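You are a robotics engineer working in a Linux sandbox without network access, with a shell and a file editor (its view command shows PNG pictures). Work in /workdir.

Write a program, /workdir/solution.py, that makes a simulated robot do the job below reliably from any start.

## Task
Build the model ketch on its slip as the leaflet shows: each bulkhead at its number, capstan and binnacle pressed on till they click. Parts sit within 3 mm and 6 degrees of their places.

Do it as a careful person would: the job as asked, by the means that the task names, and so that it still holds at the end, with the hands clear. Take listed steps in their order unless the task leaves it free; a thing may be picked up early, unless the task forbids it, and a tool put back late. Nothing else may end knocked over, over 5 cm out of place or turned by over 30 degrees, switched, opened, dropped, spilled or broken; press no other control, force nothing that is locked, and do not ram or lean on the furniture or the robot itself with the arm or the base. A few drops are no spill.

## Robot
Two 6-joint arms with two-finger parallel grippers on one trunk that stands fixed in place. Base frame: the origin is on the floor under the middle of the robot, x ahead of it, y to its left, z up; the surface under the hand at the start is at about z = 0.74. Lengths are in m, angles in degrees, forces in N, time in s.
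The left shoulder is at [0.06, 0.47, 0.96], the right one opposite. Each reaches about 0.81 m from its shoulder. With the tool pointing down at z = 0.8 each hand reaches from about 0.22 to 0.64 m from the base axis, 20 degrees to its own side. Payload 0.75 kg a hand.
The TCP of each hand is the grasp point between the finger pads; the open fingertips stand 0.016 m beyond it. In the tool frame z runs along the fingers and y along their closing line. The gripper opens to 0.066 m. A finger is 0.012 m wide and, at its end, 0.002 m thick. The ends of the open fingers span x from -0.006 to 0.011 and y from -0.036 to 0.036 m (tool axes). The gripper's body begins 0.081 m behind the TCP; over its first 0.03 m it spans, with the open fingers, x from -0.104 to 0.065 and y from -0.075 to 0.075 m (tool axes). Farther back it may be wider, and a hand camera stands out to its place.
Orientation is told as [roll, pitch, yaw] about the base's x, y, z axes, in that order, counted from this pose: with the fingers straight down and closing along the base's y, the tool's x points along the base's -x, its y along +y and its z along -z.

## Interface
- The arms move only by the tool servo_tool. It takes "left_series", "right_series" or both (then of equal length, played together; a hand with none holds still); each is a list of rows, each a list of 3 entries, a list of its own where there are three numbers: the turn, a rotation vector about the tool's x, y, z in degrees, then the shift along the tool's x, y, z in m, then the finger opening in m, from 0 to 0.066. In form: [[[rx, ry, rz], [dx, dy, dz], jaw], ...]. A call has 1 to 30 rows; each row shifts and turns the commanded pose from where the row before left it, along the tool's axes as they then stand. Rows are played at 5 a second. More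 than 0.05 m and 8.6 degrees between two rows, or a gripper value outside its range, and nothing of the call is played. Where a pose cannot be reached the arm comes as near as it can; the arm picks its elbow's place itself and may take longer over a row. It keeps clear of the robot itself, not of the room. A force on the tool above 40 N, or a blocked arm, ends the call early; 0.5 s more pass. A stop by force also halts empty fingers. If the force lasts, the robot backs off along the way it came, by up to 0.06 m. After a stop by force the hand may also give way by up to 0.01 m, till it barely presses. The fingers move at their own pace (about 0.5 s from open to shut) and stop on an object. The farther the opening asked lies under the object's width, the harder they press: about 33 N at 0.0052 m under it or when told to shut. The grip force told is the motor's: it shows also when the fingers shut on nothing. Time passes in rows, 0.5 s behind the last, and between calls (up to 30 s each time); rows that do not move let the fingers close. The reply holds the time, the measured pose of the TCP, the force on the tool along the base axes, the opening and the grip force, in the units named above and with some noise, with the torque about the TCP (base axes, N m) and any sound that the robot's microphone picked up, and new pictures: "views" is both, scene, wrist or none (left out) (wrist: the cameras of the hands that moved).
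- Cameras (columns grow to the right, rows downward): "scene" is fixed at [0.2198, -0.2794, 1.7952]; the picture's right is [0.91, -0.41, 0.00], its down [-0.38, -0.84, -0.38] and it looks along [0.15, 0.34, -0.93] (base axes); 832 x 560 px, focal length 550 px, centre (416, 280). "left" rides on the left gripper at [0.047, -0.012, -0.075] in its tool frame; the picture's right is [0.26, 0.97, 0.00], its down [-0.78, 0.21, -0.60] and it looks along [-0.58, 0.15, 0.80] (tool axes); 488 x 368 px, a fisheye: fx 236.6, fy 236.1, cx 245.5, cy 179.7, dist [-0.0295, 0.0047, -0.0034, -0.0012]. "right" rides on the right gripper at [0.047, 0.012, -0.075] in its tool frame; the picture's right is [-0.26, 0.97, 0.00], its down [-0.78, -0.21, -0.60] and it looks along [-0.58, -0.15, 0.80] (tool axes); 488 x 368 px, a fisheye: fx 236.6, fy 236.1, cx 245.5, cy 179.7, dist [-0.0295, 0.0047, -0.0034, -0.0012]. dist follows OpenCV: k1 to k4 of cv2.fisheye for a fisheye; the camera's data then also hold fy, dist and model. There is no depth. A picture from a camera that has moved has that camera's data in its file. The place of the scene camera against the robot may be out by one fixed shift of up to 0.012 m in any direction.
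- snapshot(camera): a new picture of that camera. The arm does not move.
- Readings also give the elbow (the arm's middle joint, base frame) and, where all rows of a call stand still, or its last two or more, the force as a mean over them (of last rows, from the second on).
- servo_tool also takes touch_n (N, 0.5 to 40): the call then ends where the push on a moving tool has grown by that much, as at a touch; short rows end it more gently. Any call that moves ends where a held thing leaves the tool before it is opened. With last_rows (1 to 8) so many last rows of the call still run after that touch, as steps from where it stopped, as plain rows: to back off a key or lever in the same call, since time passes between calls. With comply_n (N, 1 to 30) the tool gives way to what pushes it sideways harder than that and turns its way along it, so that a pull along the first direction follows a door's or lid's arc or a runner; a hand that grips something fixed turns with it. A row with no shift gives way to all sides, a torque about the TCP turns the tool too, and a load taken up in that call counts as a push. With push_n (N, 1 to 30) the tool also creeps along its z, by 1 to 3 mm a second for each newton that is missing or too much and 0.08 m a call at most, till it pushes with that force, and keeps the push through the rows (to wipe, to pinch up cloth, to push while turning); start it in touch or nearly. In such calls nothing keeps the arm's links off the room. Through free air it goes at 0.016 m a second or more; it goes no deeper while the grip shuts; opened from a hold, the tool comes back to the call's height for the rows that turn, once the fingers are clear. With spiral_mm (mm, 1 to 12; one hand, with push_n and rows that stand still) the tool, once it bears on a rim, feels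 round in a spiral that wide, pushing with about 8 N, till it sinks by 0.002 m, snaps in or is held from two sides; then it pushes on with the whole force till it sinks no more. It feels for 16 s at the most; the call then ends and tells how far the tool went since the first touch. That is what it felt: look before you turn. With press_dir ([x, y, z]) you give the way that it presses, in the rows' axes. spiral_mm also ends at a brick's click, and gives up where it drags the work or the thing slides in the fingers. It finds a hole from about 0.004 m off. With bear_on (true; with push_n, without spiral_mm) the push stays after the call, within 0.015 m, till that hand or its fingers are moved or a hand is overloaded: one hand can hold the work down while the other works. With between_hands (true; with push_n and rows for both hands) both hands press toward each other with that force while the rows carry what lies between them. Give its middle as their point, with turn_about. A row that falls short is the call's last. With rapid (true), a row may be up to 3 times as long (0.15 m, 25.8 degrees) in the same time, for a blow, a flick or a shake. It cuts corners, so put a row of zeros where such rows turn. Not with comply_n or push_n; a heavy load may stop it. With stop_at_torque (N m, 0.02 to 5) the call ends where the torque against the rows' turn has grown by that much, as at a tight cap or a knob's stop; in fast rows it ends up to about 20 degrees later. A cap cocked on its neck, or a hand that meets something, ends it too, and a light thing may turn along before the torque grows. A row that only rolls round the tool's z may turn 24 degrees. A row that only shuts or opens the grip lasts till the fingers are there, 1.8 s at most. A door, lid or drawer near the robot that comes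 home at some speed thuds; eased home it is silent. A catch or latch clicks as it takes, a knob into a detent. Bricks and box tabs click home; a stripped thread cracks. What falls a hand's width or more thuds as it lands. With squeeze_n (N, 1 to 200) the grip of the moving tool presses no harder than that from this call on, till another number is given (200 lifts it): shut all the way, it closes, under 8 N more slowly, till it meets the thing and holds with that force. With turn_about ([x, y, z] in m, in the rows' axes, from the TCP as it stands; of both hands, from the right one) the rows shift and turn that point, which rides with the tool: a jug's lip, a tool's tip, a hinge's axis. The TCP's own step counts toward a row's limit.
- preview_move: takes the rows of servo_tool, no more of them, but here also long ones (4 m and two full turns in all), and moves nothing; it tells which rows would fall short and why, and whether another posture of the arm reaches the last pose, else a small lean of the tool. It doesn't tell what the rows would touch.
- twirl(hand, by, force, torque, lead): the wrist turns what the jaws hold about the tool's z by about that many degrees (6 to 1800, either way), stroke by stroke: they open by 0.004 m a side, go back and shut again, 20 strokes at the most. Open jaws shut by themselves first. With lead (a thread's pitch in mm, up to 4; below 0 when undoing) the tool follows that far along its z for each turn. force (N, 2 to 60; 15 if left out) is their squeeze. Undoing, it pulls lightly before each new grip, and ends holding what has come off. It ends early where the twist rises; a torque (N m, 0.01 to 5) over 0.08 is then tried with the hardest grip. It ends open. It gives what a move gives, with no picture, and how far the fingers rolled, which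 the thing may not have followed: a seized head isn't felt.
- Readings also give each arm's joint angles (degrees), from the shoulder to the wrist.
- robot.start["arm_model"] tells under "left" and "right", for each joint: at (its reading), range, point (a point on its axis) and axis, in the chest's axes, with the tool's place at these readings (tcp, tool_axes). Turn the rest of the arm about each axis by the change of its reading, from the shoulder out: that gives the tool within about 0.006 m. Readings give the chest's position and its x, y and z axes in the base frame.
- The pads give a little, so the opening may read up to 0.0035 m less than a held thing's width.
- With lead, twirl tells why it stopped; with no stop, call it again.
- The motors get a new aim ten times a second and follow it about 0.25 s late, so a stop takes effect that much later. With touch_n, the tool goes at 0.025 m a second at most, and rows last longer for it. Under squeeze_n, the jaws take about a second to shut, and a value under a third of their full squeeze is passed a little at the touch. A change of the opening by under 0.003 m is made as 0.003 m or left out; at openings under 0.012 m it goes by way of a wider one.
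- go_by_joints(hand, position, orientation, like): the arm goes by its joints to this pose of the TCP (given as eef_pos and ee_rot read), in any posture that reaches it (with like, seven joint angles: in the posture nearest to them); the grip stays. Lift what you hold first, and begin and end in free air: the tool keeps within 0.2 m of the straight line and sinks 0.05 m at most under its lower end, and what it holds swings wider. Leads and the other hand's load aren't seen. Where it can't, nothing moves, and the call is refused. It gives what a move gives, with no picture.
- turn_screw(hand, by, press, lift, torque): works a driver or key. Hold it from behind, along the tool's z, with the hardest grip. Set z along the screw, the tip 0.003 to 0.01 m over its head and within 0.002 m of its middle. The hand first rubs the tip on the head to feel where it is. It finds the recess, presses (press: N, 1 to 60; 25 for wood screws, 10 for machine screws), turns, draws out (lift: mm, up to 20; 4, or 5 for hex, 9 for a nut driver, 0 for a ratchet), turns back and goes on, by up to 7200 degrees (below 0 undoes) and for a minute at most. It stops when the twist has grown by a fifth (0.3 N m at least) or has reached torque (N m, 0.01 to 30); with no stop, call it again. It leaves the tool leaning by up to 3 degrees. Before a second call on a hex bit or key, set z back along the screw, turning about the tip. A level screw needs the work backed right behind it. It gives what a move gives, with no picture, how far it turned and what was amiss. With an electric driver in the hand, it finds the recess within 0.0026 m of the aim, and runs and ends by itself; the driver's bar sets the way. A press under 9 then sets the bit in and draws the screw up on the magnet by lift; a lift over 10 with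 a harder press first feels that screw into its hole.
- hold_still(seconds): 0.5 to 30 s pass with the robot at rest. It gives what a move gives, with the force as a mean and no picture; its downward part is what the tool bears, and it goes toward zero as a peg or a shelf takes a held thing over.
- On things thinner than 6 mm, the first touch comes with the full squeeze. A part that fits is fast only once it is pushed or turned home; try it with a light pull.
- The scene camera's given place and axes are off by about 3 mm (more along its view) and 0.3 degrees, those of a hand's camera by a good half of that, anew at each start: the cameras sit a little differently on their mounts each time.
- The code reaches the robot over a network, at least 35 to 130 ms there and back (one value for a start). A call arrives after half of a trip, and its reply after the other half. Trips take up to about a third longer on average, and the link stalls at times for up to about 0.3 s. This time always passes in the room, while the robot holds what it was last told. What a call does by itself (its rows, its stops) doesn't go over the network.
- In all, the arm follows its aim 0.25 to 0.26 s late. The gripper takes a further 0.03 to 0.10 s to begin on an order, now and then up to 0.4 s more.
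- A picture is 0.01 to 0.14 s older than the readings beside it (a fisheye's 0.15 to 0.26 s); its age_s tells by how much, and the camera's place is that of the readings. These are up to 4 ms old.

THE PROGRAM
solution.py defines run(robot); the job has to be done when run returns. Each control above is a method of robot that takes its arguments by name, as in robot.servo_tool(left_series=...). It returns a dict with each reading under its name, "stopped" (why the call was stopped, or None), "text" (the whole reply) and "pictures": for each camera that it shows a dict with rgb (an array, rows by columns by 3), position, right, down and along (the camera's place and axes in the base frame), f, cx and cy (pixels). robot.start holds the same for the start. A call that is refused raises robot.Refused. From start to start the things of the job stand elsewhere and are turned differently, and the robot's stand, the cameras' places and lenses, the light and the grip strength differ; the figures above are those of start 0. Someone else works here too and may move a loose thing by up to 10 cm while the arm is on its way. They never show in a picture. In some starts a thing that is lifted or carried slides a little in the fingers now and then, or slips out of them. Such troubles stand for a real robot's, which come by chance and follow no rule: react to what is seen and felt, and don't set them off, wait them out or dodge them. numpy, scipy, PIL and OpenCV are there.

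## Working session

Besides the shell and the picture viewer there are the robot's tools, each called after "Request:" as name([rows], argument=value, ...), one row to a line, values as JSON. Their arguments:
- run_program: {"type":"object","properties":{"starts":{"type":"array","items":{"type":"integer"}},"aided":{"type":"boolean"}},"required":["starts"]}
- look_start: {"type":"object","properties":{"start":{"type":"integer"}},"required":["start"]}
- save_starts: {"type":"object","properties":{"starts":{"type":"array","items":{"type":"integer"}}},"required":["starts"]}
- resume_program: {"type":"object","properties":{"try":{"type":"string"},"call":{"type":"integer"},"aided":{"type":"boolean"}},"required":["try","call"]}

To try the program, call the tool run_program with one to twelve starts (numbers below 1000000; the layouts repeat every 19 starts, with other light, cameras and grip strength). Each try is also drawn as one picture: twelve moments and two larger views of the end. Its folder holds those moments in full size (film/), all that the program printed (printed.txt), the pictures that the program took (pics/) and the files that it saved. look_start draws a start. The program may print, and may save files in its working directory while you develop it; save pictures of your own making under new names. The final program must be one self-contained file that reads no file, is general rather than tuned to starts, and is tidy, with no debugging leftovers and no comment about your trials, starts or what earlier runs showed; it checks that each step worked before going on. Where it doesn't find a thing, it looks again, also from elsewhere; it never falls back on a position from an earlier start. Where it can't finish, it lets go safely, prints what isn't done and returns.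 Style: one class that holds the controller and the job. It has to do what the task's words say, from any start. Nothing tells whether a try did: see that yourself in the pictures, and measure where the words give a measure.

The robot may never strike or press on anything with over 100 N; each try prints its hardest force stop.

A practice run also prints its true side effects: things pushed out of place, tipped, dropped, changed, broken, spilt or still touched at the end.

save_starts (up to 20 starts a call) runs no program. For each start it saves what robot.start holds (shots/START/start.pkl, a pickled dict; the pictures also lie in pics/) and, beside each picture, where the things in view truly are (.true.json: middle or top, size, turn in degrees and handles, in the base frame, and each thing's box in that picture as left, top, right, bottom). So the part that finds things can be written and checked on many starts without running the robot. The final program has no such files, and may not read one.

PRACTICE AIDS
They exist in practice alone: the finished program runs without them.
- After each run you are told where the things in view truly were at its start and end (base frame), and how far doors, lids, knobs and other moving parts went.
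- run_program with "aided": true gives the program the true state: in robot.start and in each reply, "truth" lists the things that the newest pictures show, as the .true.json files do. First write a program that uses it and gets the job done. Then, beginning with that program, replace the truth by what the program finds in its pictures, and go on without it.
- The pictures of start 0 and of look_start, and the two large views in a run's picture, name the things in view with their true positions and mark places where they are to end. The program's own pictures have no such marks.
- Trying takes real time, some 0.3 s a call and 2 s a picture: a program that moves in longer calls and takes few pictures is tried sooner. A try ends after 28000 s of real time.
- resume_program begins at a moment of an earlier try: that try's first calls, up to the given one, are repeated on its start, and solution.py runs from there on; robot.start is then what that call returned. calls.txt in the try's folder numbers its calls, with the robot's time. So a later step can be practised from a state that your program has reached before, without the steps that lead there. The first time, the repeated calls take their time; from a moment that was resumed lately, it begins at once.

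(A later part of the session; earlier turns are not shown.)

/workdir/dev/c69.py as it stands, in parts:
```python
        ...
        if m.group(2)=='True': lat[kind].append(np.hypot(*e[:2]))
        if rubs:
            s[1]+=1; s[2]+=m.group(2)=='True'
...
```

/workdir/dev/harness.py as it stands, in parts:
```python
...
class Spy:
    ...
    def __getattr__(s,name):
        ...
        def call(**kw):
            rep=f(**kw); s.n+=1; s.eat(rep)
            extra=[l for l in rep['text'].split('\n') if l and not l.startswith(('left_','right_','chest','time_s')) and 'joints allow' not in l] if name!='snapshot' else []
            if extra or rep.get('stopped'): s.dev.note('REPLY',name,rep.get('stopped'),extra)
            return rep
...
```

```bash
cd /workdir/dev && sed -i "s/and 'joints allow' not in l\]/and 'joints allow' not in l and not l.startswith('stops so far')]/" harness.py && sed -i "s/        if rubs:/        if rubs and steps:/" c69.py && python3 c69.py | cut -c1-200
```

```text
bulkhead feels 305 rubbed 46 rub ok 37 lateral at True: p50 0.3 p95 1.0 max [1.6 1.7 3.9 6.2]
deck feels 56 rubbed 24 rub ok 15 lateral at True: p50 0.6 p95 1.7 max [1.6 1.8 1.9 2.8]
capstan feels 50 rubbed 13 rub ok 10 lateral at True: p50 0.5 p95 1.5 max [1.3 1.6 1.6 1.9]
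binnacle feels 52 rubbed 9 rub ok 5 lateral at True: p50 0.4 p95 1.1 max [1.1 1.1 1.7 2.5]
cabin feels 45 rubbed 13 rub ok 13 lateral at True: p50 0.6 p95 1.4 max [1.3 1.4 1.8 1.8]
dinghy feels 48 rubbed 9 rub ok 7 lateral at True: p50 0.5 p95 1.1 max [1.1 1.1 1.2 1.2]
short mast feels 47 rubbed 9 rub ok 5 lateral at True: p50 0.4 p95 1.8 max [1.3 1.9 2.  2.4]
tall mast feels 43 rubbed 10 rub ok 7 lateral at True: p50 0.9 p95 2.5 max [2.4 2.5 2.5 5.9]
binnacle 031_start0 554 1 [0.9 1.5 9.2] True [0.4 0.7 0.8] [563] plan_carry binnacle -> [[left 0 6] 0.19] 0.7s
binnacle 031_start1 631 2 [ 0.8  3.  10.9] True [-0.1 -1.7  1. ] [641] plan_carry binnacle -> [[left 0 0] 0.14] 0.5s
binnacle 031_start8 653 2 [-0.7  0.6 10.8] False [ 0.8 -5.5  9.3] [673] feel False 6 [ 1.  -1.  11.4] q3 104
binnacle 031_start8 673 2 [ 0.   1.4 11.5] False [ 1.  -1.  11.4] [676] TROUBLE RuntimeError('the binnacle did not go in')
binnacle 032_start14 653 2 [ 0.9  2.6 11.2] False [-0.   2.  11.4] [669] feel True 5 [-0.1  0.1  5.8] q3 56
binnacle 033_start106 599 1 [0.5 0.1 9.6] True [ 0.1 -0.6  1.2] [608] plan_press binnacle -> [left (-0.001 -0.001 0.049 y40 t0)] 0.1s
binnacle 036_start223 597 1 [ 0.1  1.  10.1] True [-0.1 -0.1  1.2] [606] plan_press binnacle -> [left (0.001 -0.001 0.049 y120 t0)] 0.1s
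binnacle 036_start228 584 1 [0.6 2.3 9.9] True [-0.8 -0.8  1.5] [593] plan_press binnacle -> [left (0.000 0.001 0.049 y-100 t0)] 0.1s
binnacle 038_start239 588 6 [ 3.3 -0.1  9.8] False [ 3.3 -0.1  9.8] [607] feel False 6 [ 2.5 -0.1 10.4] q3 108
bulkhead 030_start13 92 1 [ 0.7 -0.5 22.8] True [ 0.2  0.  14.7] [105] MOUNTED bulkhead 1 [ 0.1 -0.1  0. ] [0.1 0.  0.6] sim 232 cpu 43
bulkhead 030_start5 92 1 [ 0.6  0.2 22.7] True [-1.2  1.1 15.2] [104] MOUNTED bulkhead 1 [ 0.   0.  -0.2] [-0.  -0.2  0.6] sim 243 cpu
bulkhead 031_start0 191 1 [ 0.  -1.  22.8] True [-0.3  0.1 14.3] [203] MOUNTED bulkhead 3 [ 0.  -0.  -0.4] [-0.  -0.3  0.2] sim 366 cpu
bulkhead 031_start1 353 2 [ 0.9 -1.7 30.4] False [ 4.7 -1.3 19.7] [388] feel True 14 [-0.4  0.1 19.1] q3 100
bulkhead 031_start5 119 2 [ 3.  -0.2 24. ] False [ 2.1 -0.1 23.8] [145] feel True 14 [-0.8  0.4 12.3] q3 63
bulkhead 031_start5 145 1 [ 0.8 -0.2 23. ] True [-0.8  0.4 12.3] [157] MOUNTED bulkhead 1 [ 0.  -0.1  0.2] [ 0.2 -0.1  0.2] sim 323 cpu
bulkhead 031_start5 214 1 [ 0.7  0.4 24.7] True [ 1.2 -0.1 18. ] [224] MOUNTED bulkhead 2 [-0.   0.1  0.7] [-0.3  0.1  0.1] sim 458 cpu
bulkhead 031_start7 85 2 [ 0.6 -1.1 48.8] False [-0.1 -0.8 24.6] [111] feel True 13 [ 0.3 -0.9 15.5] q3 62
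bulkhead 031_start7 111 1 [ 1.2 -0.6 23.1] True [ 0.3 -0.9 15.5] [122] MOUNTED bulkhead 1 [-0.  -0.1 -0.2] [ 0.2 -0.   0.2] sim 240 cpu
bulkhead 031_start7 173 1 [ 0.2 -0.3 21.2] True [ 0.1  0.1 15.8] [183] MOUNTED bulkhead 2 [ 0.1 -0.   0.1] [-0.2 -0.1 -0.1] sim 327 cpu
bulkhead 031_start7 343 1 [ 0.1  0.1 19.7] True [ 0.4  0.2 15.6] [354] MOUNTED bulkhead 5 [-0.  -0.1 -0.1] [0.1 0.  0.9] sim 532 cpu 58
bulkhead 031_start7 438 1 [ 0.1  0.1 22.9] True [ 0.4  0.1 17.7] [449] MOUNTED bulkhead 7 [-0.  -0.1 -0.3] [0.4 0.2 0.3] sim 644 cpu 64
bulkhead 032_start10 95 1 [ 0.1 -0.9 20.1] True [-1.   0.8 15.3] [106] MOUNTED bulkhead 1 [-0.1 -0.3 -0.3] [ 0.2 -0.1  0.2] sim 238 cpu
bulkhead 032_start11 170 1 [ 0.2 -0.5 22.9] True [-0.4  0.1 18.4] [181] MOUNTED bulkhead 2 [-0.  -0.1 -0.2] [-0.   0.4  0. ] sim 409 cpu
bulkhead 032_start11 270 2 [-0.2 -0.7 29. ] True [-0.2  0.  17.8] [282] MOUNTED bulkhead 4 [ 0.1 -0.1 -0.2] [0.1 0.  0.1] sim 544 cpu 75
bulkhead 032_start11 321 1 [ 0. -0. 25.] True [ 0.1 -0.  19. ] [332] MOUNTED bulkhead 5 [-0.   0.  -0.3] [-0.1  0.2 -0.4] sim 604 cpu
bulkhead 032_start11 370 1 [-0.2 -0.3 25. ] True [ 0.5  0.3 18.9] [382] MOUNTED bulkhead 6 [ 0.   0.  -0.1] [ 0.  -0.  -0.1] sim 670 cpu
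bulkhead 032_start15 91 1 [ 1.5 -0.6 24. ] True [-1.  -0.2 14.2] [102] MOUNTED bulkhead 1 [ 0.1 -0.   0. ] [ 0.4 -0.1  0.6] sim 248 cpu
bulkhead 032_start15 198 1 [ 1.1 -0.6 23.3] True [-0.3  0.  18.2] [209] MOUNTED bulkhead 3 [-0.1  0.  -0.2] [0.2 0.1 0.6] sim 414 cpu 60
bulkhead 032_start15 248 1 [-0.1 -0.2 25.1] True [-0.7  0.  18.7] [259] MOUNTED bulkhead 4 [-0.1  0.   0.7] [ 0.2 -0.1  0.3] sim 482 cpu
bulkhead 032_start9 455 2 [ 1.  -0.  23.8] False [ 4.  -1.1 21.1] [458] TROUBLE RuntimeError('the bulkhead 7 did not go in')
bulkhead 032_start9 487 2 [-0.4 -0.  23.6] False [ 4.8 -1.4 19.8] [523] plan_carry bulkhead 7 -> [[left 1 26] 0.65] 0.1s
bulkhead 032_start9 558 2 [ 1.2 -1.  25.4] False [ 1.3 -0.9 25.2] [582] feel True 12 [-0.4 -0.2 18.8] q3 105
bulkhead 033_start106 85 1 [ 2.3 -1.1 24.2] True [-1.  -0.5 15.7] [94] MOUNTED bulkhead 2 [0.1 0.  0.3] [-0.1 -0.1  0.8] sim 233 cpu 48
bulkhead 036_start210 140 1 [ 0.6 -0.2 23. ] True [-0.1  0.7 13.8] [152] MOUNTED bulkhead 2 [ 0.  -0.  -0.2] [-0.1  0.   0.3] sim 390 cpu
bulkhead 036_start211 92 1 [ 0.5 -0.5 22.6] True [-0.5  0.1 17.8] [104] MOUNTED bulkhead 1 [ 0. -0. -0.] [ 0.  -0.  -0.4] sim 334 cpu 79
bulkhead 036_start212 347 2 [ 0.2 -1.  25.6] True [-1.4  0.7 17.7] [358] MOUNTED bulkhead 6 [ 0.1 -0.  -0.4] [-0.  -0.  -0.1] sim 691 cpu
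bulkhead 036_start212 397 1 [-0.  -0.  24.6] True [-0.2  0.3 18.5] [408] MOUNTED bulkhead 7 [ 0.1 -0.  -0.1] [ 0.2  0.1 -0.1] sim 762 cpu
bulkhead 036_start214 94 1 [ 0.3 -0.  24.7] True [-0.2  1.  17.4] [106] MOUNTED bulkhead 1 [-0.1 -0.1 -0. ] [ 0.1 -0.1  0.3] sim 317 cpu
bulkhead 036_start214 316 1 [ 0.5 -0.5 22.5] True [-0.4  0.4 15. ] [328] MOUNTED bulkhead 5 [-0.  -0.1 -0.1] [ 0.  -0.   0.2] sim 710 cpu
bulkhead 036_start215 144 1 [ 0.9  1.2 26.8] True [-0.4 -0.1 19.1] [156] MOUNTED bulkhead 2 [-0.1 -0.2  0.5] [-0.1  0.1  1.2] sim 404 cpu
bulkhead 036_start219 255 1 [ 0.3  0.  24.6] True [-0.1  0.3 18.5] [267] MOUNTED bulkhead 4 [-0.  -0.2  0.1] [-0.2 -0.1 -0.3] sim 586 cpu
bulkhead 036_start223 361 1 [ 0.2 -0.6 25.4] True [-0.1 -0.1 18.1] [373] MOUNTED bulkhead 6 [-0.1 -0.2  0. ] [-0.2 -0.1  0.7] sim 785 cpu
bulkhead 036_start225 105 1 [-0.1  0.  24.8] True [-0.1  0.4 17.9] [117] MOUNTED bulkhead 1 [ 0.  -0.2  0.1] [0.1 0.1 0.1] sim 352 cpu 84
bulkhead 036_start225 205 1 [-0.2 -0.3 23.3] True [-0.6  0.1 14.9] [217] MOUNTED bulkhead 3 [-0.  -0.1  0.3] [-0.   0.   0.6] sim 521 cpu
bulkhead 038_start235 147 2 [ 0.6 -0.4 47.4] True [-0.4  1.  14. ] [159] MOUNTED bulkhead 2 [ 0.  -0.  -0.4] [0.  0.1 1. ] sim 303 cpu 52
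bulkhead 038_start235 198 2 [ 0.7 -0.5 23.1] True [ 0.7 -1.2 15. ] [209] MOUNTED bulkhead 3 [-0.  -0.  -0.2] [ 0.2 -0.1  1.7] sim 365 cpu
bulkhead 038_start239 298 1 [ 0.6  0.1 23.2] True [ 3.7 -1.3 18.5] [307] MOUNTED bulkhead 5 [ 0.1  0.  -0.2] [-0.3  0.2 -0.4] sim 525 cpu
bulkhead 038_start240 242 2 [ 0.3 -1.4 25.4] False [ 0.4 -1.6 25.2] [264] feel False 9 [ 1.4 -2.4 32.9] q3 87
bulkhead 038_start240 264 2 [ 1.6 -2.7 34. ] False [ 1.4 -2.4 32.9] [267] TROUBLE RuntimeError('the bulkhead 4 did not go in')
bulkhead 038_start240 298 2 [-0.2 -2.7 30.4] False [ 0.3 -2.  27.8] [324] feel True 14 [ 0.  -0.  16.8] q3 90
bulkhead 038_start240 439 2 [ 0.4  0.  23. ] True [ 5.8 -2.3 18.3] [447] plan_carry bulkhead 6 -> [[left 0 31] 0.78] 0.2s
bulkhead 038_start243 85 2 [ 2.6 -0.6 24.5] True [-1.1 -0.2 12.9] [97] MOUNTED bulkhead 1 [-0.1 -0.   0.2] [ 0.  -0.   0.3] sim 244 cpu 
bulkhead 038_start243 183 1 [ 1.9 -1.  24.2] True [ 0.2 -0.5 16.5] [195] MOUNTED bulkhead 3 [-0.1 -0.1 -0.2] [ 0.  -0.   1.2] sim 382 cpu
bulkhead 038_start243 238 1 [-0.8 -0.3 24.5] True [-0.1  0.4 16.1] [250] MOUNTED bulkhead 4 [ 0.1 -0.1  0.3] [ 0. -0.  1.] sim 473 cpu 64
bulkhead 038_start247 153 1 [ 0.5 -0.1 24.3] True [-0.3  0.3 17.9] [165] MOUNTED bulkhead 2 [ 0.  -0.1 -0.1] [-0.1 -0.1 -0.1] sim 306 cpu
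cabin 031_start0 624 1 [0.3 1.3 7.8] True [-0.2 -1.2  0.1] [633] MOUNTED cabin [ 0.2 -0.1 -0.2] [0.  0.  0.3] sim 991 cpu 118
cabin 031_start5 744 1 [-0.4  1.   8.6] True [-0.3 -0.8  0.4] [754] MOUNTED cabin [ 0.2 -0.1 -0.1] [-0.2 -0.2  0.3] sim 1268 cpu 125
cabin 031_start6 623 1 [0.1 1.3 7.5] True [-0.4  0.1  1.6] [632] MOUNTED cabin [0.2 0.2 0.1] [ 0.1 -0.2  0.3] sim 1019 cpu 138
cabin 032_start10 624 1 [-0.4  0.5  7.5] True [0.2 1.  0.4] [633] MOUNTED cabin [ 0.2  0.2 -0.3] [ 0.  -0.2  0.2] sim 992 cpu 137
cabin 032_start11 653 1 [-0.5  1.4  7. ] True [-0.4  1.2 -0.1] [662] MOUNTED cabin [ 0.1  0.1 -0.3] [ 0.  -0.1  0.4] sim 1148 cpu 167
cabin 032_start12 664 2 [1.4 2.9 8.7] True [-0.1 -1.4  4.5] [674] MOUNTED cabin [ 0.3 -0.  -0.3] [ 0.1 -0.1  0.2] sim 1070 cpu 146
cabin 032_start14 743 1 [0.9 1.2 8.3] True [0.1 0.2 3.9] [752] MOUNTED cabin [ 0.1  0.  -0.3] [-0.  -0.2  0.1] sim 1184 cpu 161
cabin 032_start16 633 1 [0.4 2.1 7.6] True [0.4 1.1 1.2] [642] MOUNTED cabin [0.2 0.2 0. ] [-0.  -0.4 -0. ] sim 1059 cpu 139
cabin 036_start214 728 2 [0.4 3.1 8.9] True [ 0.2 -1.8  0.1] [738] MOUNTED cabin [ 0.2 -0.1 -0.2] [ 0.1 -0.3  0.5] sim 1631 cpu 198
cabin 036_start217 673 1 [-0.2  1.3  7.4] True [-0.7  0.6  0.6] [682] MOUNTED cabin [ 0.  -0.  -0.3] [-0.   0.2  0.3] sim 1424 cpu 200
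cabin 036_start219 660 2 [0.8 3.3 8.2] True [-0.3 -0.6  1.3] [669] MOUNTED cabin [ 0.4  0.2 -0.3] [ 0.2 -0.3  0.3] sim 1390 cpu 175
cabin 036_start225 712 1 [0.8 1.8 7.8] True [-0.5  0.4  2.7] [721] MOUNTED cabin [ 0.   0.2 -0.2] [ 0.  -0.2  0.2] sim 1566 cpu 207
cabin 038_start239 722 7 [-0.9  1.6  3.1] True [-0.9  1.6  3.1] [733] MOUNTED cabin [ 0.1 -0.3 -0.1] [ 0.1  0.1 -0.1] sim 1233 cpu 187
capstan 030_start5 542 1 [ 1.7  0.6 11.3] True [-0.6 -0.9  5.6] [551] plan_carry capstan -> [[left 8 12] 0.58] 0.1s
capstan 031_start5 619 1 [0.4 1.4 8.9] True [0.2 1.1 5. ] [629] plan_carry capstan -> [[left 8 12] 0.58] 0.1s
capstan 031_start6 513 1 [0.6 0.3 9.7] True [ 0.1 -0.6  1.7] [523] MOUNTED capstan [ 0.3 -0.1  0.7] [-0.1  0.4 -0. ] sim 804 cpu 89
capstan 032_start1 484 1 [0.5 0.5 9.5] True [ 0.6 -0.2  4.9] [493] plan_press capstan -> [right (-0.000 0.001 0.043 y-80 t0)] 0.1s
capstan 032_start10 519 1 [ 0.1  0.3 10.1] True [-0.2 -0.6  2.1] [529] MOUNTED capstan [ 0.  -0.4  0. ] [0.2 0.1 0. ] sim 830 cpu 110
capstan 032_start12 532 1 [ 1.2  0.3 10.1] True [ 1.  -0.2  2. ] [541] plan_press capstan -> [right (-0.000 0.001 0.043 y-80 t0)] 0.1s
capstan 032_start15 511 1 [1.2 0.5 9.8] True [ 0.1 -0.2  2.8] [521] MOUNTED capstan [0.2 0.  0.7] [-0.   0.1  0. ] sim 888 cpu 109
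capstan 033_start101 336 1 [-1.8  0.7 11. ] True [-1.1  1.1  5.5] [345] plan_press capstan -> [right (0.000 0.001 0.043 y-100 t0)] 0.1s
capstan 033_start102 311 1 [ 0.5  0.9 10.3] True [0.5 1.8 6.3] [319] plan_press capstan -> [right (0.001 0.001 0.043 y-160 t0)] 0.1s
capstan 033_start103 291 1 [1.2 0.8 9.5] True [ 0.8 -0.2  2.8] [301] plan_press capstan -> [left (-0.001 0.001 0.043 y-40 t0)] 0.1s
capstan 036_start210 511 2 [-1.7  1.5 11.4] False [-0.1  3.5 10.7] [529] feel True 6 [-0.4 -0.2  5.9] q3 94
capstan 036_start225 540 2 [-1.   1.3 11.2] False [ 1.4  2.1 11.4] [558] feel False 6 [ 2.   4.  11.2] q3 91
capstan 036_start225 558 2 [-0.8  1.5 11.4] False [ 2.   4.  11.2] [559] TROUBLE RuntimeError('the capstan did not go in')
deck 030_start13 485 2 [ 0.1  1.6 14.8] True [-0.3 -0.7  8.7] [498] MOUNTED deck [-0.   0.1  0. ] [-0.2  0.5 -0.1] sim 818 cpu 105
deck 031_start1 517 1 [ 1.5  0.1 12.6] True [ 0.8 -0.5  7.8] [529] MOUNTED deck [-0.2  0.2  0.3] [-0.  -0.1 -0. ] sim 810 cpu 82
deck 031_start4 488 2 [-0.3  0.3 14. ] True [ 0.8 -1.4  5.6] [499] MOUNTED deck [ 0.5  0.1 -0.3] [-0.  0.  0.] sim 738 cpu 82
deck 031_start5 576 2 [ 1.   0.6 13. ] True [ 0.2 -1.4  3.9] [587] MOUNTED deck [ 0.1 -0.  -0.2] [-0.1  0.3 -0.3] sim 1014 cpu 99
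deck 031_start7 500 2 [-0.9  1.3 14.7] True [0.1 2.8 7.7] [511] MOUNTED deck [-0.2  0.5  0.4] [-0.   0.7  0.1] sim 753 cpu 81
deck 031_start8 469 2 [ 1.3  2.5 15.6] False [ 1.2  2.  15.8] [486] feel True 5 [-0.6  0.2 10.2] q3 68
deck 032_start11 492 1 [-1.1 -0.5 13.4] True [-0.9 -0.6 -0.4] [502] MOUNTED deck [-0.4 -0.2  0.1] [-0.   0.4  0.2] sim 863 cpu 114
deck 032_start12 454 2 [ 1.7  2.8 15. ] False [ 1.   2.4 14.8] [471] feel True 5 [ 0.2 -0.2 10.1] q3 60
deck 032_start14 478 2 [ 1.6  1.9 14.8] False [ 1.8  2.7 14.6] [501] feel False 11 [ 1.8  2.  14.8] q3 56
deck 032_start14 501 2 [ 1.6  1.7 15. ] False [ 1.8  2.  14.8] [504] TROUBLE RuntimeError('the deck did not go in')
deck 032_start16 448 1 [-0.7  1.2 14.6] True [-0.3  1.1  6.3] [459] MOUNTED deck [ 0.   0.2 -0.2] [-0.2 -0.1  0. ] sim 740 cpu 95
deck 033_start102 214 2 [-0.2  1.1 16. ] False [-0.4  0.9 13.3] [233] feel True 7 [-1.2 -0.1  8.7] q3 78
deck 033_start106 432 2 [ 1.7  1.2 14.1] False [ 5.   3.4 13.4] [453] feel True 8 [1.9 0.4 4. ] q3 71
deck 033_start106 453 2 [ 0.9  0.2 14. ] True [1.9 0.4 4. ] [463] MOUNTED deck [ 0.5 -0.3 -0.6] [-0.3  0.2 -0.1] sim 1004 cpu 162
deck 036_start211 463 2 [ 1.   2.6 15.2] False [ 0.6  2.  15. ] [481] feel True 5 [-0.2 -0.4  9.5] q3 65
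deck 036_start214 529 1 [-1.2  0.3 14.7] True [ 0.1 -0.4  1.2] [540] MOUNTED deck [ 0.1  0.3 -0.1] [-0.2  0.5 -0.1] sim 1210 cpu 158
deck 036_start215 481 2 [ 1.   0.6 13.3] True [-0.2 -0.8  3.9] [491] MOUNTED deck [-0.2 -0.2  0.1] [-0.1  0.1  0.1] sim 1074 cpu 158
deck 036_start228 475 1 [ 0.5  0.7 13.7] True [-0.2 -0.7  6.2] [486] MOUNTED deck [-0.  -0.2  0. ] [-0.2  0.2  0.1] sim 1056 cpu 160
deck 038_start232 489 1 [-0.3  0.9 14.1] True [ 0.3 -0.7  6.5] [501] MOUNTED deck [ 0.3  0.1 -0. ] [ 0.  0. -0.] sim 832 cpu 131 rss 
deck 038_start235 484 2 [ 0.3  0.6 15.2] False [ 2.3  2.5 15.3] [503] feel False 7 [ 1.2  1.3 15.2] q3 74
deck 038_start235 503 2 [-0.2  0.2 15.4] False [ 1.2  1.3 15.2] [506] TROUBLE RuntimeError('the deck did not go in')
deck 038_start239 471 1 [ 0.3  0.4 13.7] True [-0.8 -0.5  7.7] [483] MOUNTED deck [-0.3 -0.1 -0.1] [-0.   0.2  0.3] sim 814 cpu 119 r
deck 038_start241 463 1 [ 0.8  0.7 14.1] True [ 0.2 -0.7  5.6] [474] MOUNTED deck [ 0.2 -0.1  0.3] [-0.1 -0.1  0.4] sim 784 cpu 101 r
deck 038_start243 452 1 [ 0.4  1.2 14.5] True [-0.3 -0.2  9.1] [464] MOUNTED deck [ 0.2 -0.1  0.4] [ 0.1 -0.1  0.1] sim 828 cpu 111 r
dinghy 030_start18 609 1 [-0.2  0.4  7.4] True [-0.4 -0.3  1.6] [618] MOUNTED dinghy [ 0.1 -0.   1.7] [0. 0. 0.] sim 965 cpu 126
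dinghy 031_start0 684 1 [-0.2  0.8  6.6] True [-0.5 -1.1  1.4] [693] MOUNTED dinghy [0.1 0.1 0.6] [ 0.   0.1 -0.1] sim 1114 cpu 137
dinghy 031_start8 864 1 [0.2 1.  6.8] True [-0.3 -1.   1.4] [873] MOUNTED dinghy [0.2 0.1 1.1] [0.  0.2 0.3] sim 1352 cpu 160
dinghy 032_start1 656 1 [-0.1  0.1  5.5] True [ 0.4 -0.3  0.4] [665] MOUNTED dinghy [-0.  -0.1  1.4] [0.1 0.3 0.2] sim 1103 cpu 179
dinghy 032_start12 708 2 [2.1 2.9 5.5] False [1.3 3.2 5.2] [732] feel False 14 [1.  2.8 5. ] q3 71
dinghy 032_start12 732 2 [1.6 3.6 5.1] False [1.  2.8 5. ] [735] TROUBLE RuntimeError('the dinghy did not go in')
dinghy 036_start215 677 2 [-0.   0.6  5.6] True [0.3 0.4 0.3] [686] MOUNTED dinghy [0.1 0.  0.9] [ 0.   0.1 -0.8] sim 1531 cpu 233
dinghy 036_start225 790 2 [1.3 0.6 6.4] True [-0.2 -0.6  0.9] [799] MOUNTED dinghy [ 0.1 -0.1  1.2] [ 0.1 -0.2 -0.3] sim 1780 cpu 24
dinghy 038_start239 857 8 [-0.   0.8 -0.8] True [-0.   0.8 -0.8] [866] MOUNTED dinghy [0.1 0.1 0.8] [-0.1 -0.   0.6] sim 1419 cpu 209 r
short mast 030_start18 652 1 [ 1.2  1.3 33.7] True [-0.2 -1.3 23.6] [664] MOUNTED short mast [-0.  -0.   0.4] [ 0.1 -0.2  0. ] sim 1039 cp
short mast 031_start0 726 2 [ 1.4  2.7 35.6] False [ 0.8  1.5 35.7] [746] feel True 8 [-1.  -1.6 22.2] q3 58
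short mast 032_start11 743 2 [ 2.5  5.5 34.4] False [ 1.6  3.5 34.1] [774] feel True 6 [ 0.2  0.8 23.5] q3 67
short mast 033_start103 568 2 [ 1.6  3.3 30.8] False [ 1.   2.2 28.1] [574] TROUBLE RuntimeError('the right hand met something on its way do
short mast 036_start211 755 1 [ 1.1 -0.3 31. ] True [ 0.7 -1.9 24.1] [767] MOUNTED short mast [ 0.  -0.   0.1] [ 0.2 -0.1 -0. ] sim 1750 cp
short mast 036_start219 764 2 [ 1.3  4.2 34.9] True [ 1.  -2.2 23.5] [777] MOUNTED short mast [ 0.  -0.1  0.6] [ 0.2  0.3 -0. ] sim 1634 cp
short mast 037_start228 837 1 [ 1.1  2.4 32.6] True [-0.6 -1.  19.9] [850] MOUNTED short mast [ 0.2 -0.1  0.4] [ 0.  0. -0.] sim 1773 cpu 1
short mast 038_start239 931 7 [ 0.2 -0.4 23.7] True [ 0.2 -0.4 23.7] [944] MOUNTED short mast [-0.1  0.   0.2] [-0.  -0.1  0. ] sim 1572 cp
short mast 038_start246 685 2 [ 2.4  5.6 34.4] False [ 1.   1.7 34. ] [706] feel True 8 [-0.3  0.  24. ] q3 60
tall mast 030_start13 775 2 [ 0.4  1.4 35.3] True [ 2.4 -5.4 24.3] [787] MOUNTED tall mast [0.  0.2 0.8] [ 0.1  0.1 -0. ] sim 1294 cpu 17
tall mast 030_start2 813 1 [-0.3  0.7 33.3] True [-1.  -1.6 20.9] [827] MOUNTED tall mast [ 0.1 -0.1  1. ] [-0.1 -0.4  0. ] sim 1432 cpu
tall mast 031_start6 827 1 [ 0.4  0.6 29.4] True [-0.8 -2.3 22.4] [839] MOUNTED tall mast [ 0.1 -0.2  0.7] [ 0.2  0.2 -0. ] sim 1389 cpu
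tall mast 032_start1 743 1 [ 0.3  1.3 33.9] True [-1.1 -2.3 22.4] [758] MOUNTED tall mast [ 0.2 -0.2  1.2] [ 0.3  0.  -0. ] sim 1273 cpu
tall mast 032_start14 884 1 [ 0.8  0.3 33.7] True [ 0.  -2.3 23.5] [897] MOUNTED tall mast [0.2 0.2 0.7] [-0.3  0.1  0. ] sim 1433 cpu 21
tall mast 032_start17 758 2 [-0.3  2.4 34.6] False [ 0.3 -0.1 33.4] [778] feel False 8 [ 2.5  0.1 33.3] q3 96
tall mast 032_start17 778 2 [ 1.   0.7 34.6] False [ 2.5  0.1 33.3] [781] TROUBLE RuntimeError('the tall mast did not go in')
tall mast 036_start211 809 1 [ 0.4  0.6 33.4] True [-1.9 -0.9 21.8] [821] MOUNTED tall mast [0.4 0.1 0.9] [-0.1  0.1  0. ] sim 1873 cpu 26
tall mast 036_start215 772 2 [ 0.7  1.  33.8] False [ 2.4  0.1 32.9] [795] feel True 11 [ 0.9 -0.2 23.4] q3 96
tall mast 038_start237 792 1 [-0.2 -0.  29.5] True [-1.1 -2.3 22.6] [804] MOUNTED tall mast [ 0. -0.  1.] [ 0.1  0.1 -0. ] sim 1362 cpu 18
```

```bash
cd /workdir && grep -v "stops so far: 1, the hardest at 40 N'\]$" runs/038_start239/log.txt > /tmp/l239; sed -n '/checkpoint deck/,$p' /tmp/l239 | cut -c1-170
```

```text
[404] == checkpoint deck
[404] plan_carry deck -> [[right 0 11] 3.52] 0.0s
[404] plan_stand slip list -> (0.294 0.057 0.740 y-93 t0) 0.7s
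[404] drag slip (0.294 0.057 0.740 y-93 t0)
[419] plan_carry deck -> [[right 0 41] 2.03] 0.2s
[419] plan_stand slip list -> None 0.4s
[429] REPLY servo_tool stopped in row 14 (right hand): the held thing left the tool; the commanded pose is now the measured one ['stopped in row 14 (right hand): the held
[429] TROUBLE RuntimeError('the right arm stopped short: stopped in row 14 (right hand): the held thing left the tool; the commanded pose is now the measured one')
[434] verify deck
[440] found deck (0.460 -0.238 0.748 y1 t0) [ 1.8  2.3 -0.2] 3s
[440] plan_carry deck -> [[right 0 45] 2.08] 0.2s
[440] plan_stand slip list -> None 0.3s
[471] feel True 6 [-0.8 -0.5  7.7] q3 60
[483] MOUNTED deck [-0.3 -0.1 -0.1] [-0.   0.2  0.3] sim 814 cpu 119 rss 403
[483] == checkpoint capstan
[483] plan_carry capstan -> [[right 0 29] 1.88] 2.4s
[518] feel True 5 [-1.3 -0.2  4.7] q3 97
[523] REPLY servo_tool None ['heard: snap']
[528] MOUNTED capstan [-0.1  0.1  0. ] [-0.2 -0.1  0. ] sim 915 cpu 143 rss 403
[528] == checkpoint binnacle
[528] plan_carry binnacle -> [None inf] 0.5s
[528] plan_pick binnacle -> [[right 2 89 (0.000 0.000 0.000 y0 t0)] 0.90] 1.1s
[539] plan_relay right binnacle (0.010 -0.004 0.016 y-115 t90) 0.03 arr -> [None inf] 2.6s
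[539] plan_detour right binnacle (0.010 -0.004 0.016 y-115 t90) 0.03 -> [fn right binnacle (0.267 0.021 1.065 y-50 t62)] 5.6s
[539] hand_over right binnacle (0.267 0.021 1.065 y-50 t62) 7 12
[550] REPLY servo_tool stopped in row 4 (left hand): the force on the tool passed its limit at 40 N (the readings are from after the stop) (hand on the other arm); the co
[550] TROUBLE RuntimeError('the left arm stopped short: stopped in row 4 (left hand): the force on the tool passed its limit at 40 N (the readings are from after the stop
[552] plan_relay right binnacle (0.010 -0.004 0.016 y-115 t90) 0.03 arr -> [None inf] 2.9s
[552] plan_detour right binnacle (0.010 -0.004 0.016 y-115 t90) 0.03 -> [fn right binnacle (0.290 -0.068 1.076 y-55 t71)] 6.0s
[552] hand_over right binnacle (0.290 -0.068 1.076 y-55 t71) 7 21
[588] feel False 7 [ 3.3 -0.1  9.8] q3 108
[607] feel False 6 [ 2.5 -0.1 10.4] q3 108
[610] TROUBLE RuntimeError('the binnacle did not go in')
[630] feel False 6 [4.3 0.9 9.9] q3 108
[650] feel True 7 [-0.1  0.3  2.3] q3 106
[660] MOUNTED binnacle [-0.2  0.1  0.3] [-0.1 -0.1  0. ] sim 1124 cpu 174 rss 460
[660] == checkpoint cabin
[660] plan_carry cabin -> [[right 0 48] 1.75] 0.0s
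[697] TROUBLE RuntimeError('the cabin did not go in')
[722] feel True 8 [-0.9  1.6  3.1] q3 74
[733] MOUNTED cabin [ 0.1 -0.3 -0.1] [ 0.1  0.1 -0.1] sim 1233 cpu 187 rss 460
[733] == checkpoint dinghy
[733] plan_carry dinghy -> [[right 1 7] 1.58] 0.1s
[786] feel False 16 [0.8 2.1 7.9] q3 77
[789] TROUBLE RuntimeError('the dinghy did not go in')
[817] TROUBLE RuntimeError('the dinghy did not go in')
[857] feel True 9 [-0.   0.8 -0.8] q3 78
[866] MOUNTED dinghy [0.1 0.1 0.8] [-0.1 -0.   0.6] sim 1419 cpu 209 rss 460
[866] == checkpoint short mast
[866] plan_carry short mast -> [[right 6 42] 1.63] 0.8s
[889] TROUBLE RuntimeError('the right hand met something on its way down')
[895] plan_relay right short mast (0.007 -0.000 0.070 y-1 t55) 0.01 arr -> [(0.458 -0.307 0.749 y-90 t16) 25.08] 1.7s
[895] plan_detour right short mast (0.007 -0.000 0.070 y-1 t55) 0.01 -> [fn right short mast (0.329 0.015 1.019 y-107 t22)] 6.1s
[895] hand_over right short mast (0.329 0.015 1.019 y-107 t22) 8 10
[931] feel True 8 [ 0.2 -0.4 23.7] q3 102
[944] MOUNTED short mast [-0.1  0.   0.2] [-0.  -0.1  0. ] sim 1572 cpu 240 rss 460
[944] == checkpoint tall mast
[944] plan_carry tall mast -> [[right 11 44] 1.21] 0.3s
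[949] TROUBLE RuntimeError('the fingers landed on something by the tall mast')
[954] examine rec tall mast rec (0.590 -0.338 0.758 y126 t90)
[959] examine rec tall mast rec (0.589 -0.339 0.758 y126 t90)
[969] examine rec tall mast rec (0.165 -0.074 0.758 y159 t90)
[974] examine rec tall mast rec (0.165 -0.074 0.758 y159 t90)
[986] TROUBLE LookupError('the tall mast is nowhere to be seen')
[1000] TROUBLE LookupError('the tall mast is nowhere to be seen')
[1014] TROUBLE LookupError('the tall mast is nowhere to be seen')
[1014] FAILED tall mast [-140.3  -76.8  -32.2] [39.5 81.   0. ] sim 1748 cpu 273 rss 460
[1014] home slip [-199.2   -0.7   -5.7] [ 1.1 -0.1 -0.1]
[1014] plan_tow (0.499 0.057 0.740 y-93 t0) -> [left (-0.160 0.000 0.055 y180 t42) arr] 0.1s
[1027] home slip [-97.4   7.1 -36.8] [ 1.9  0.8 -0.1]
[1027] plan_tow (0.499 0.057 0.740 y-93 t0) -> [right (0.165 0.000 0.104 y0 t20) arr] 0.1s
[1043] UNDONE ['the tall mast is not in its place']
[1043] calls 1043 pictures 212 sim 1821 real 2157 cpu 276 rss 460
```

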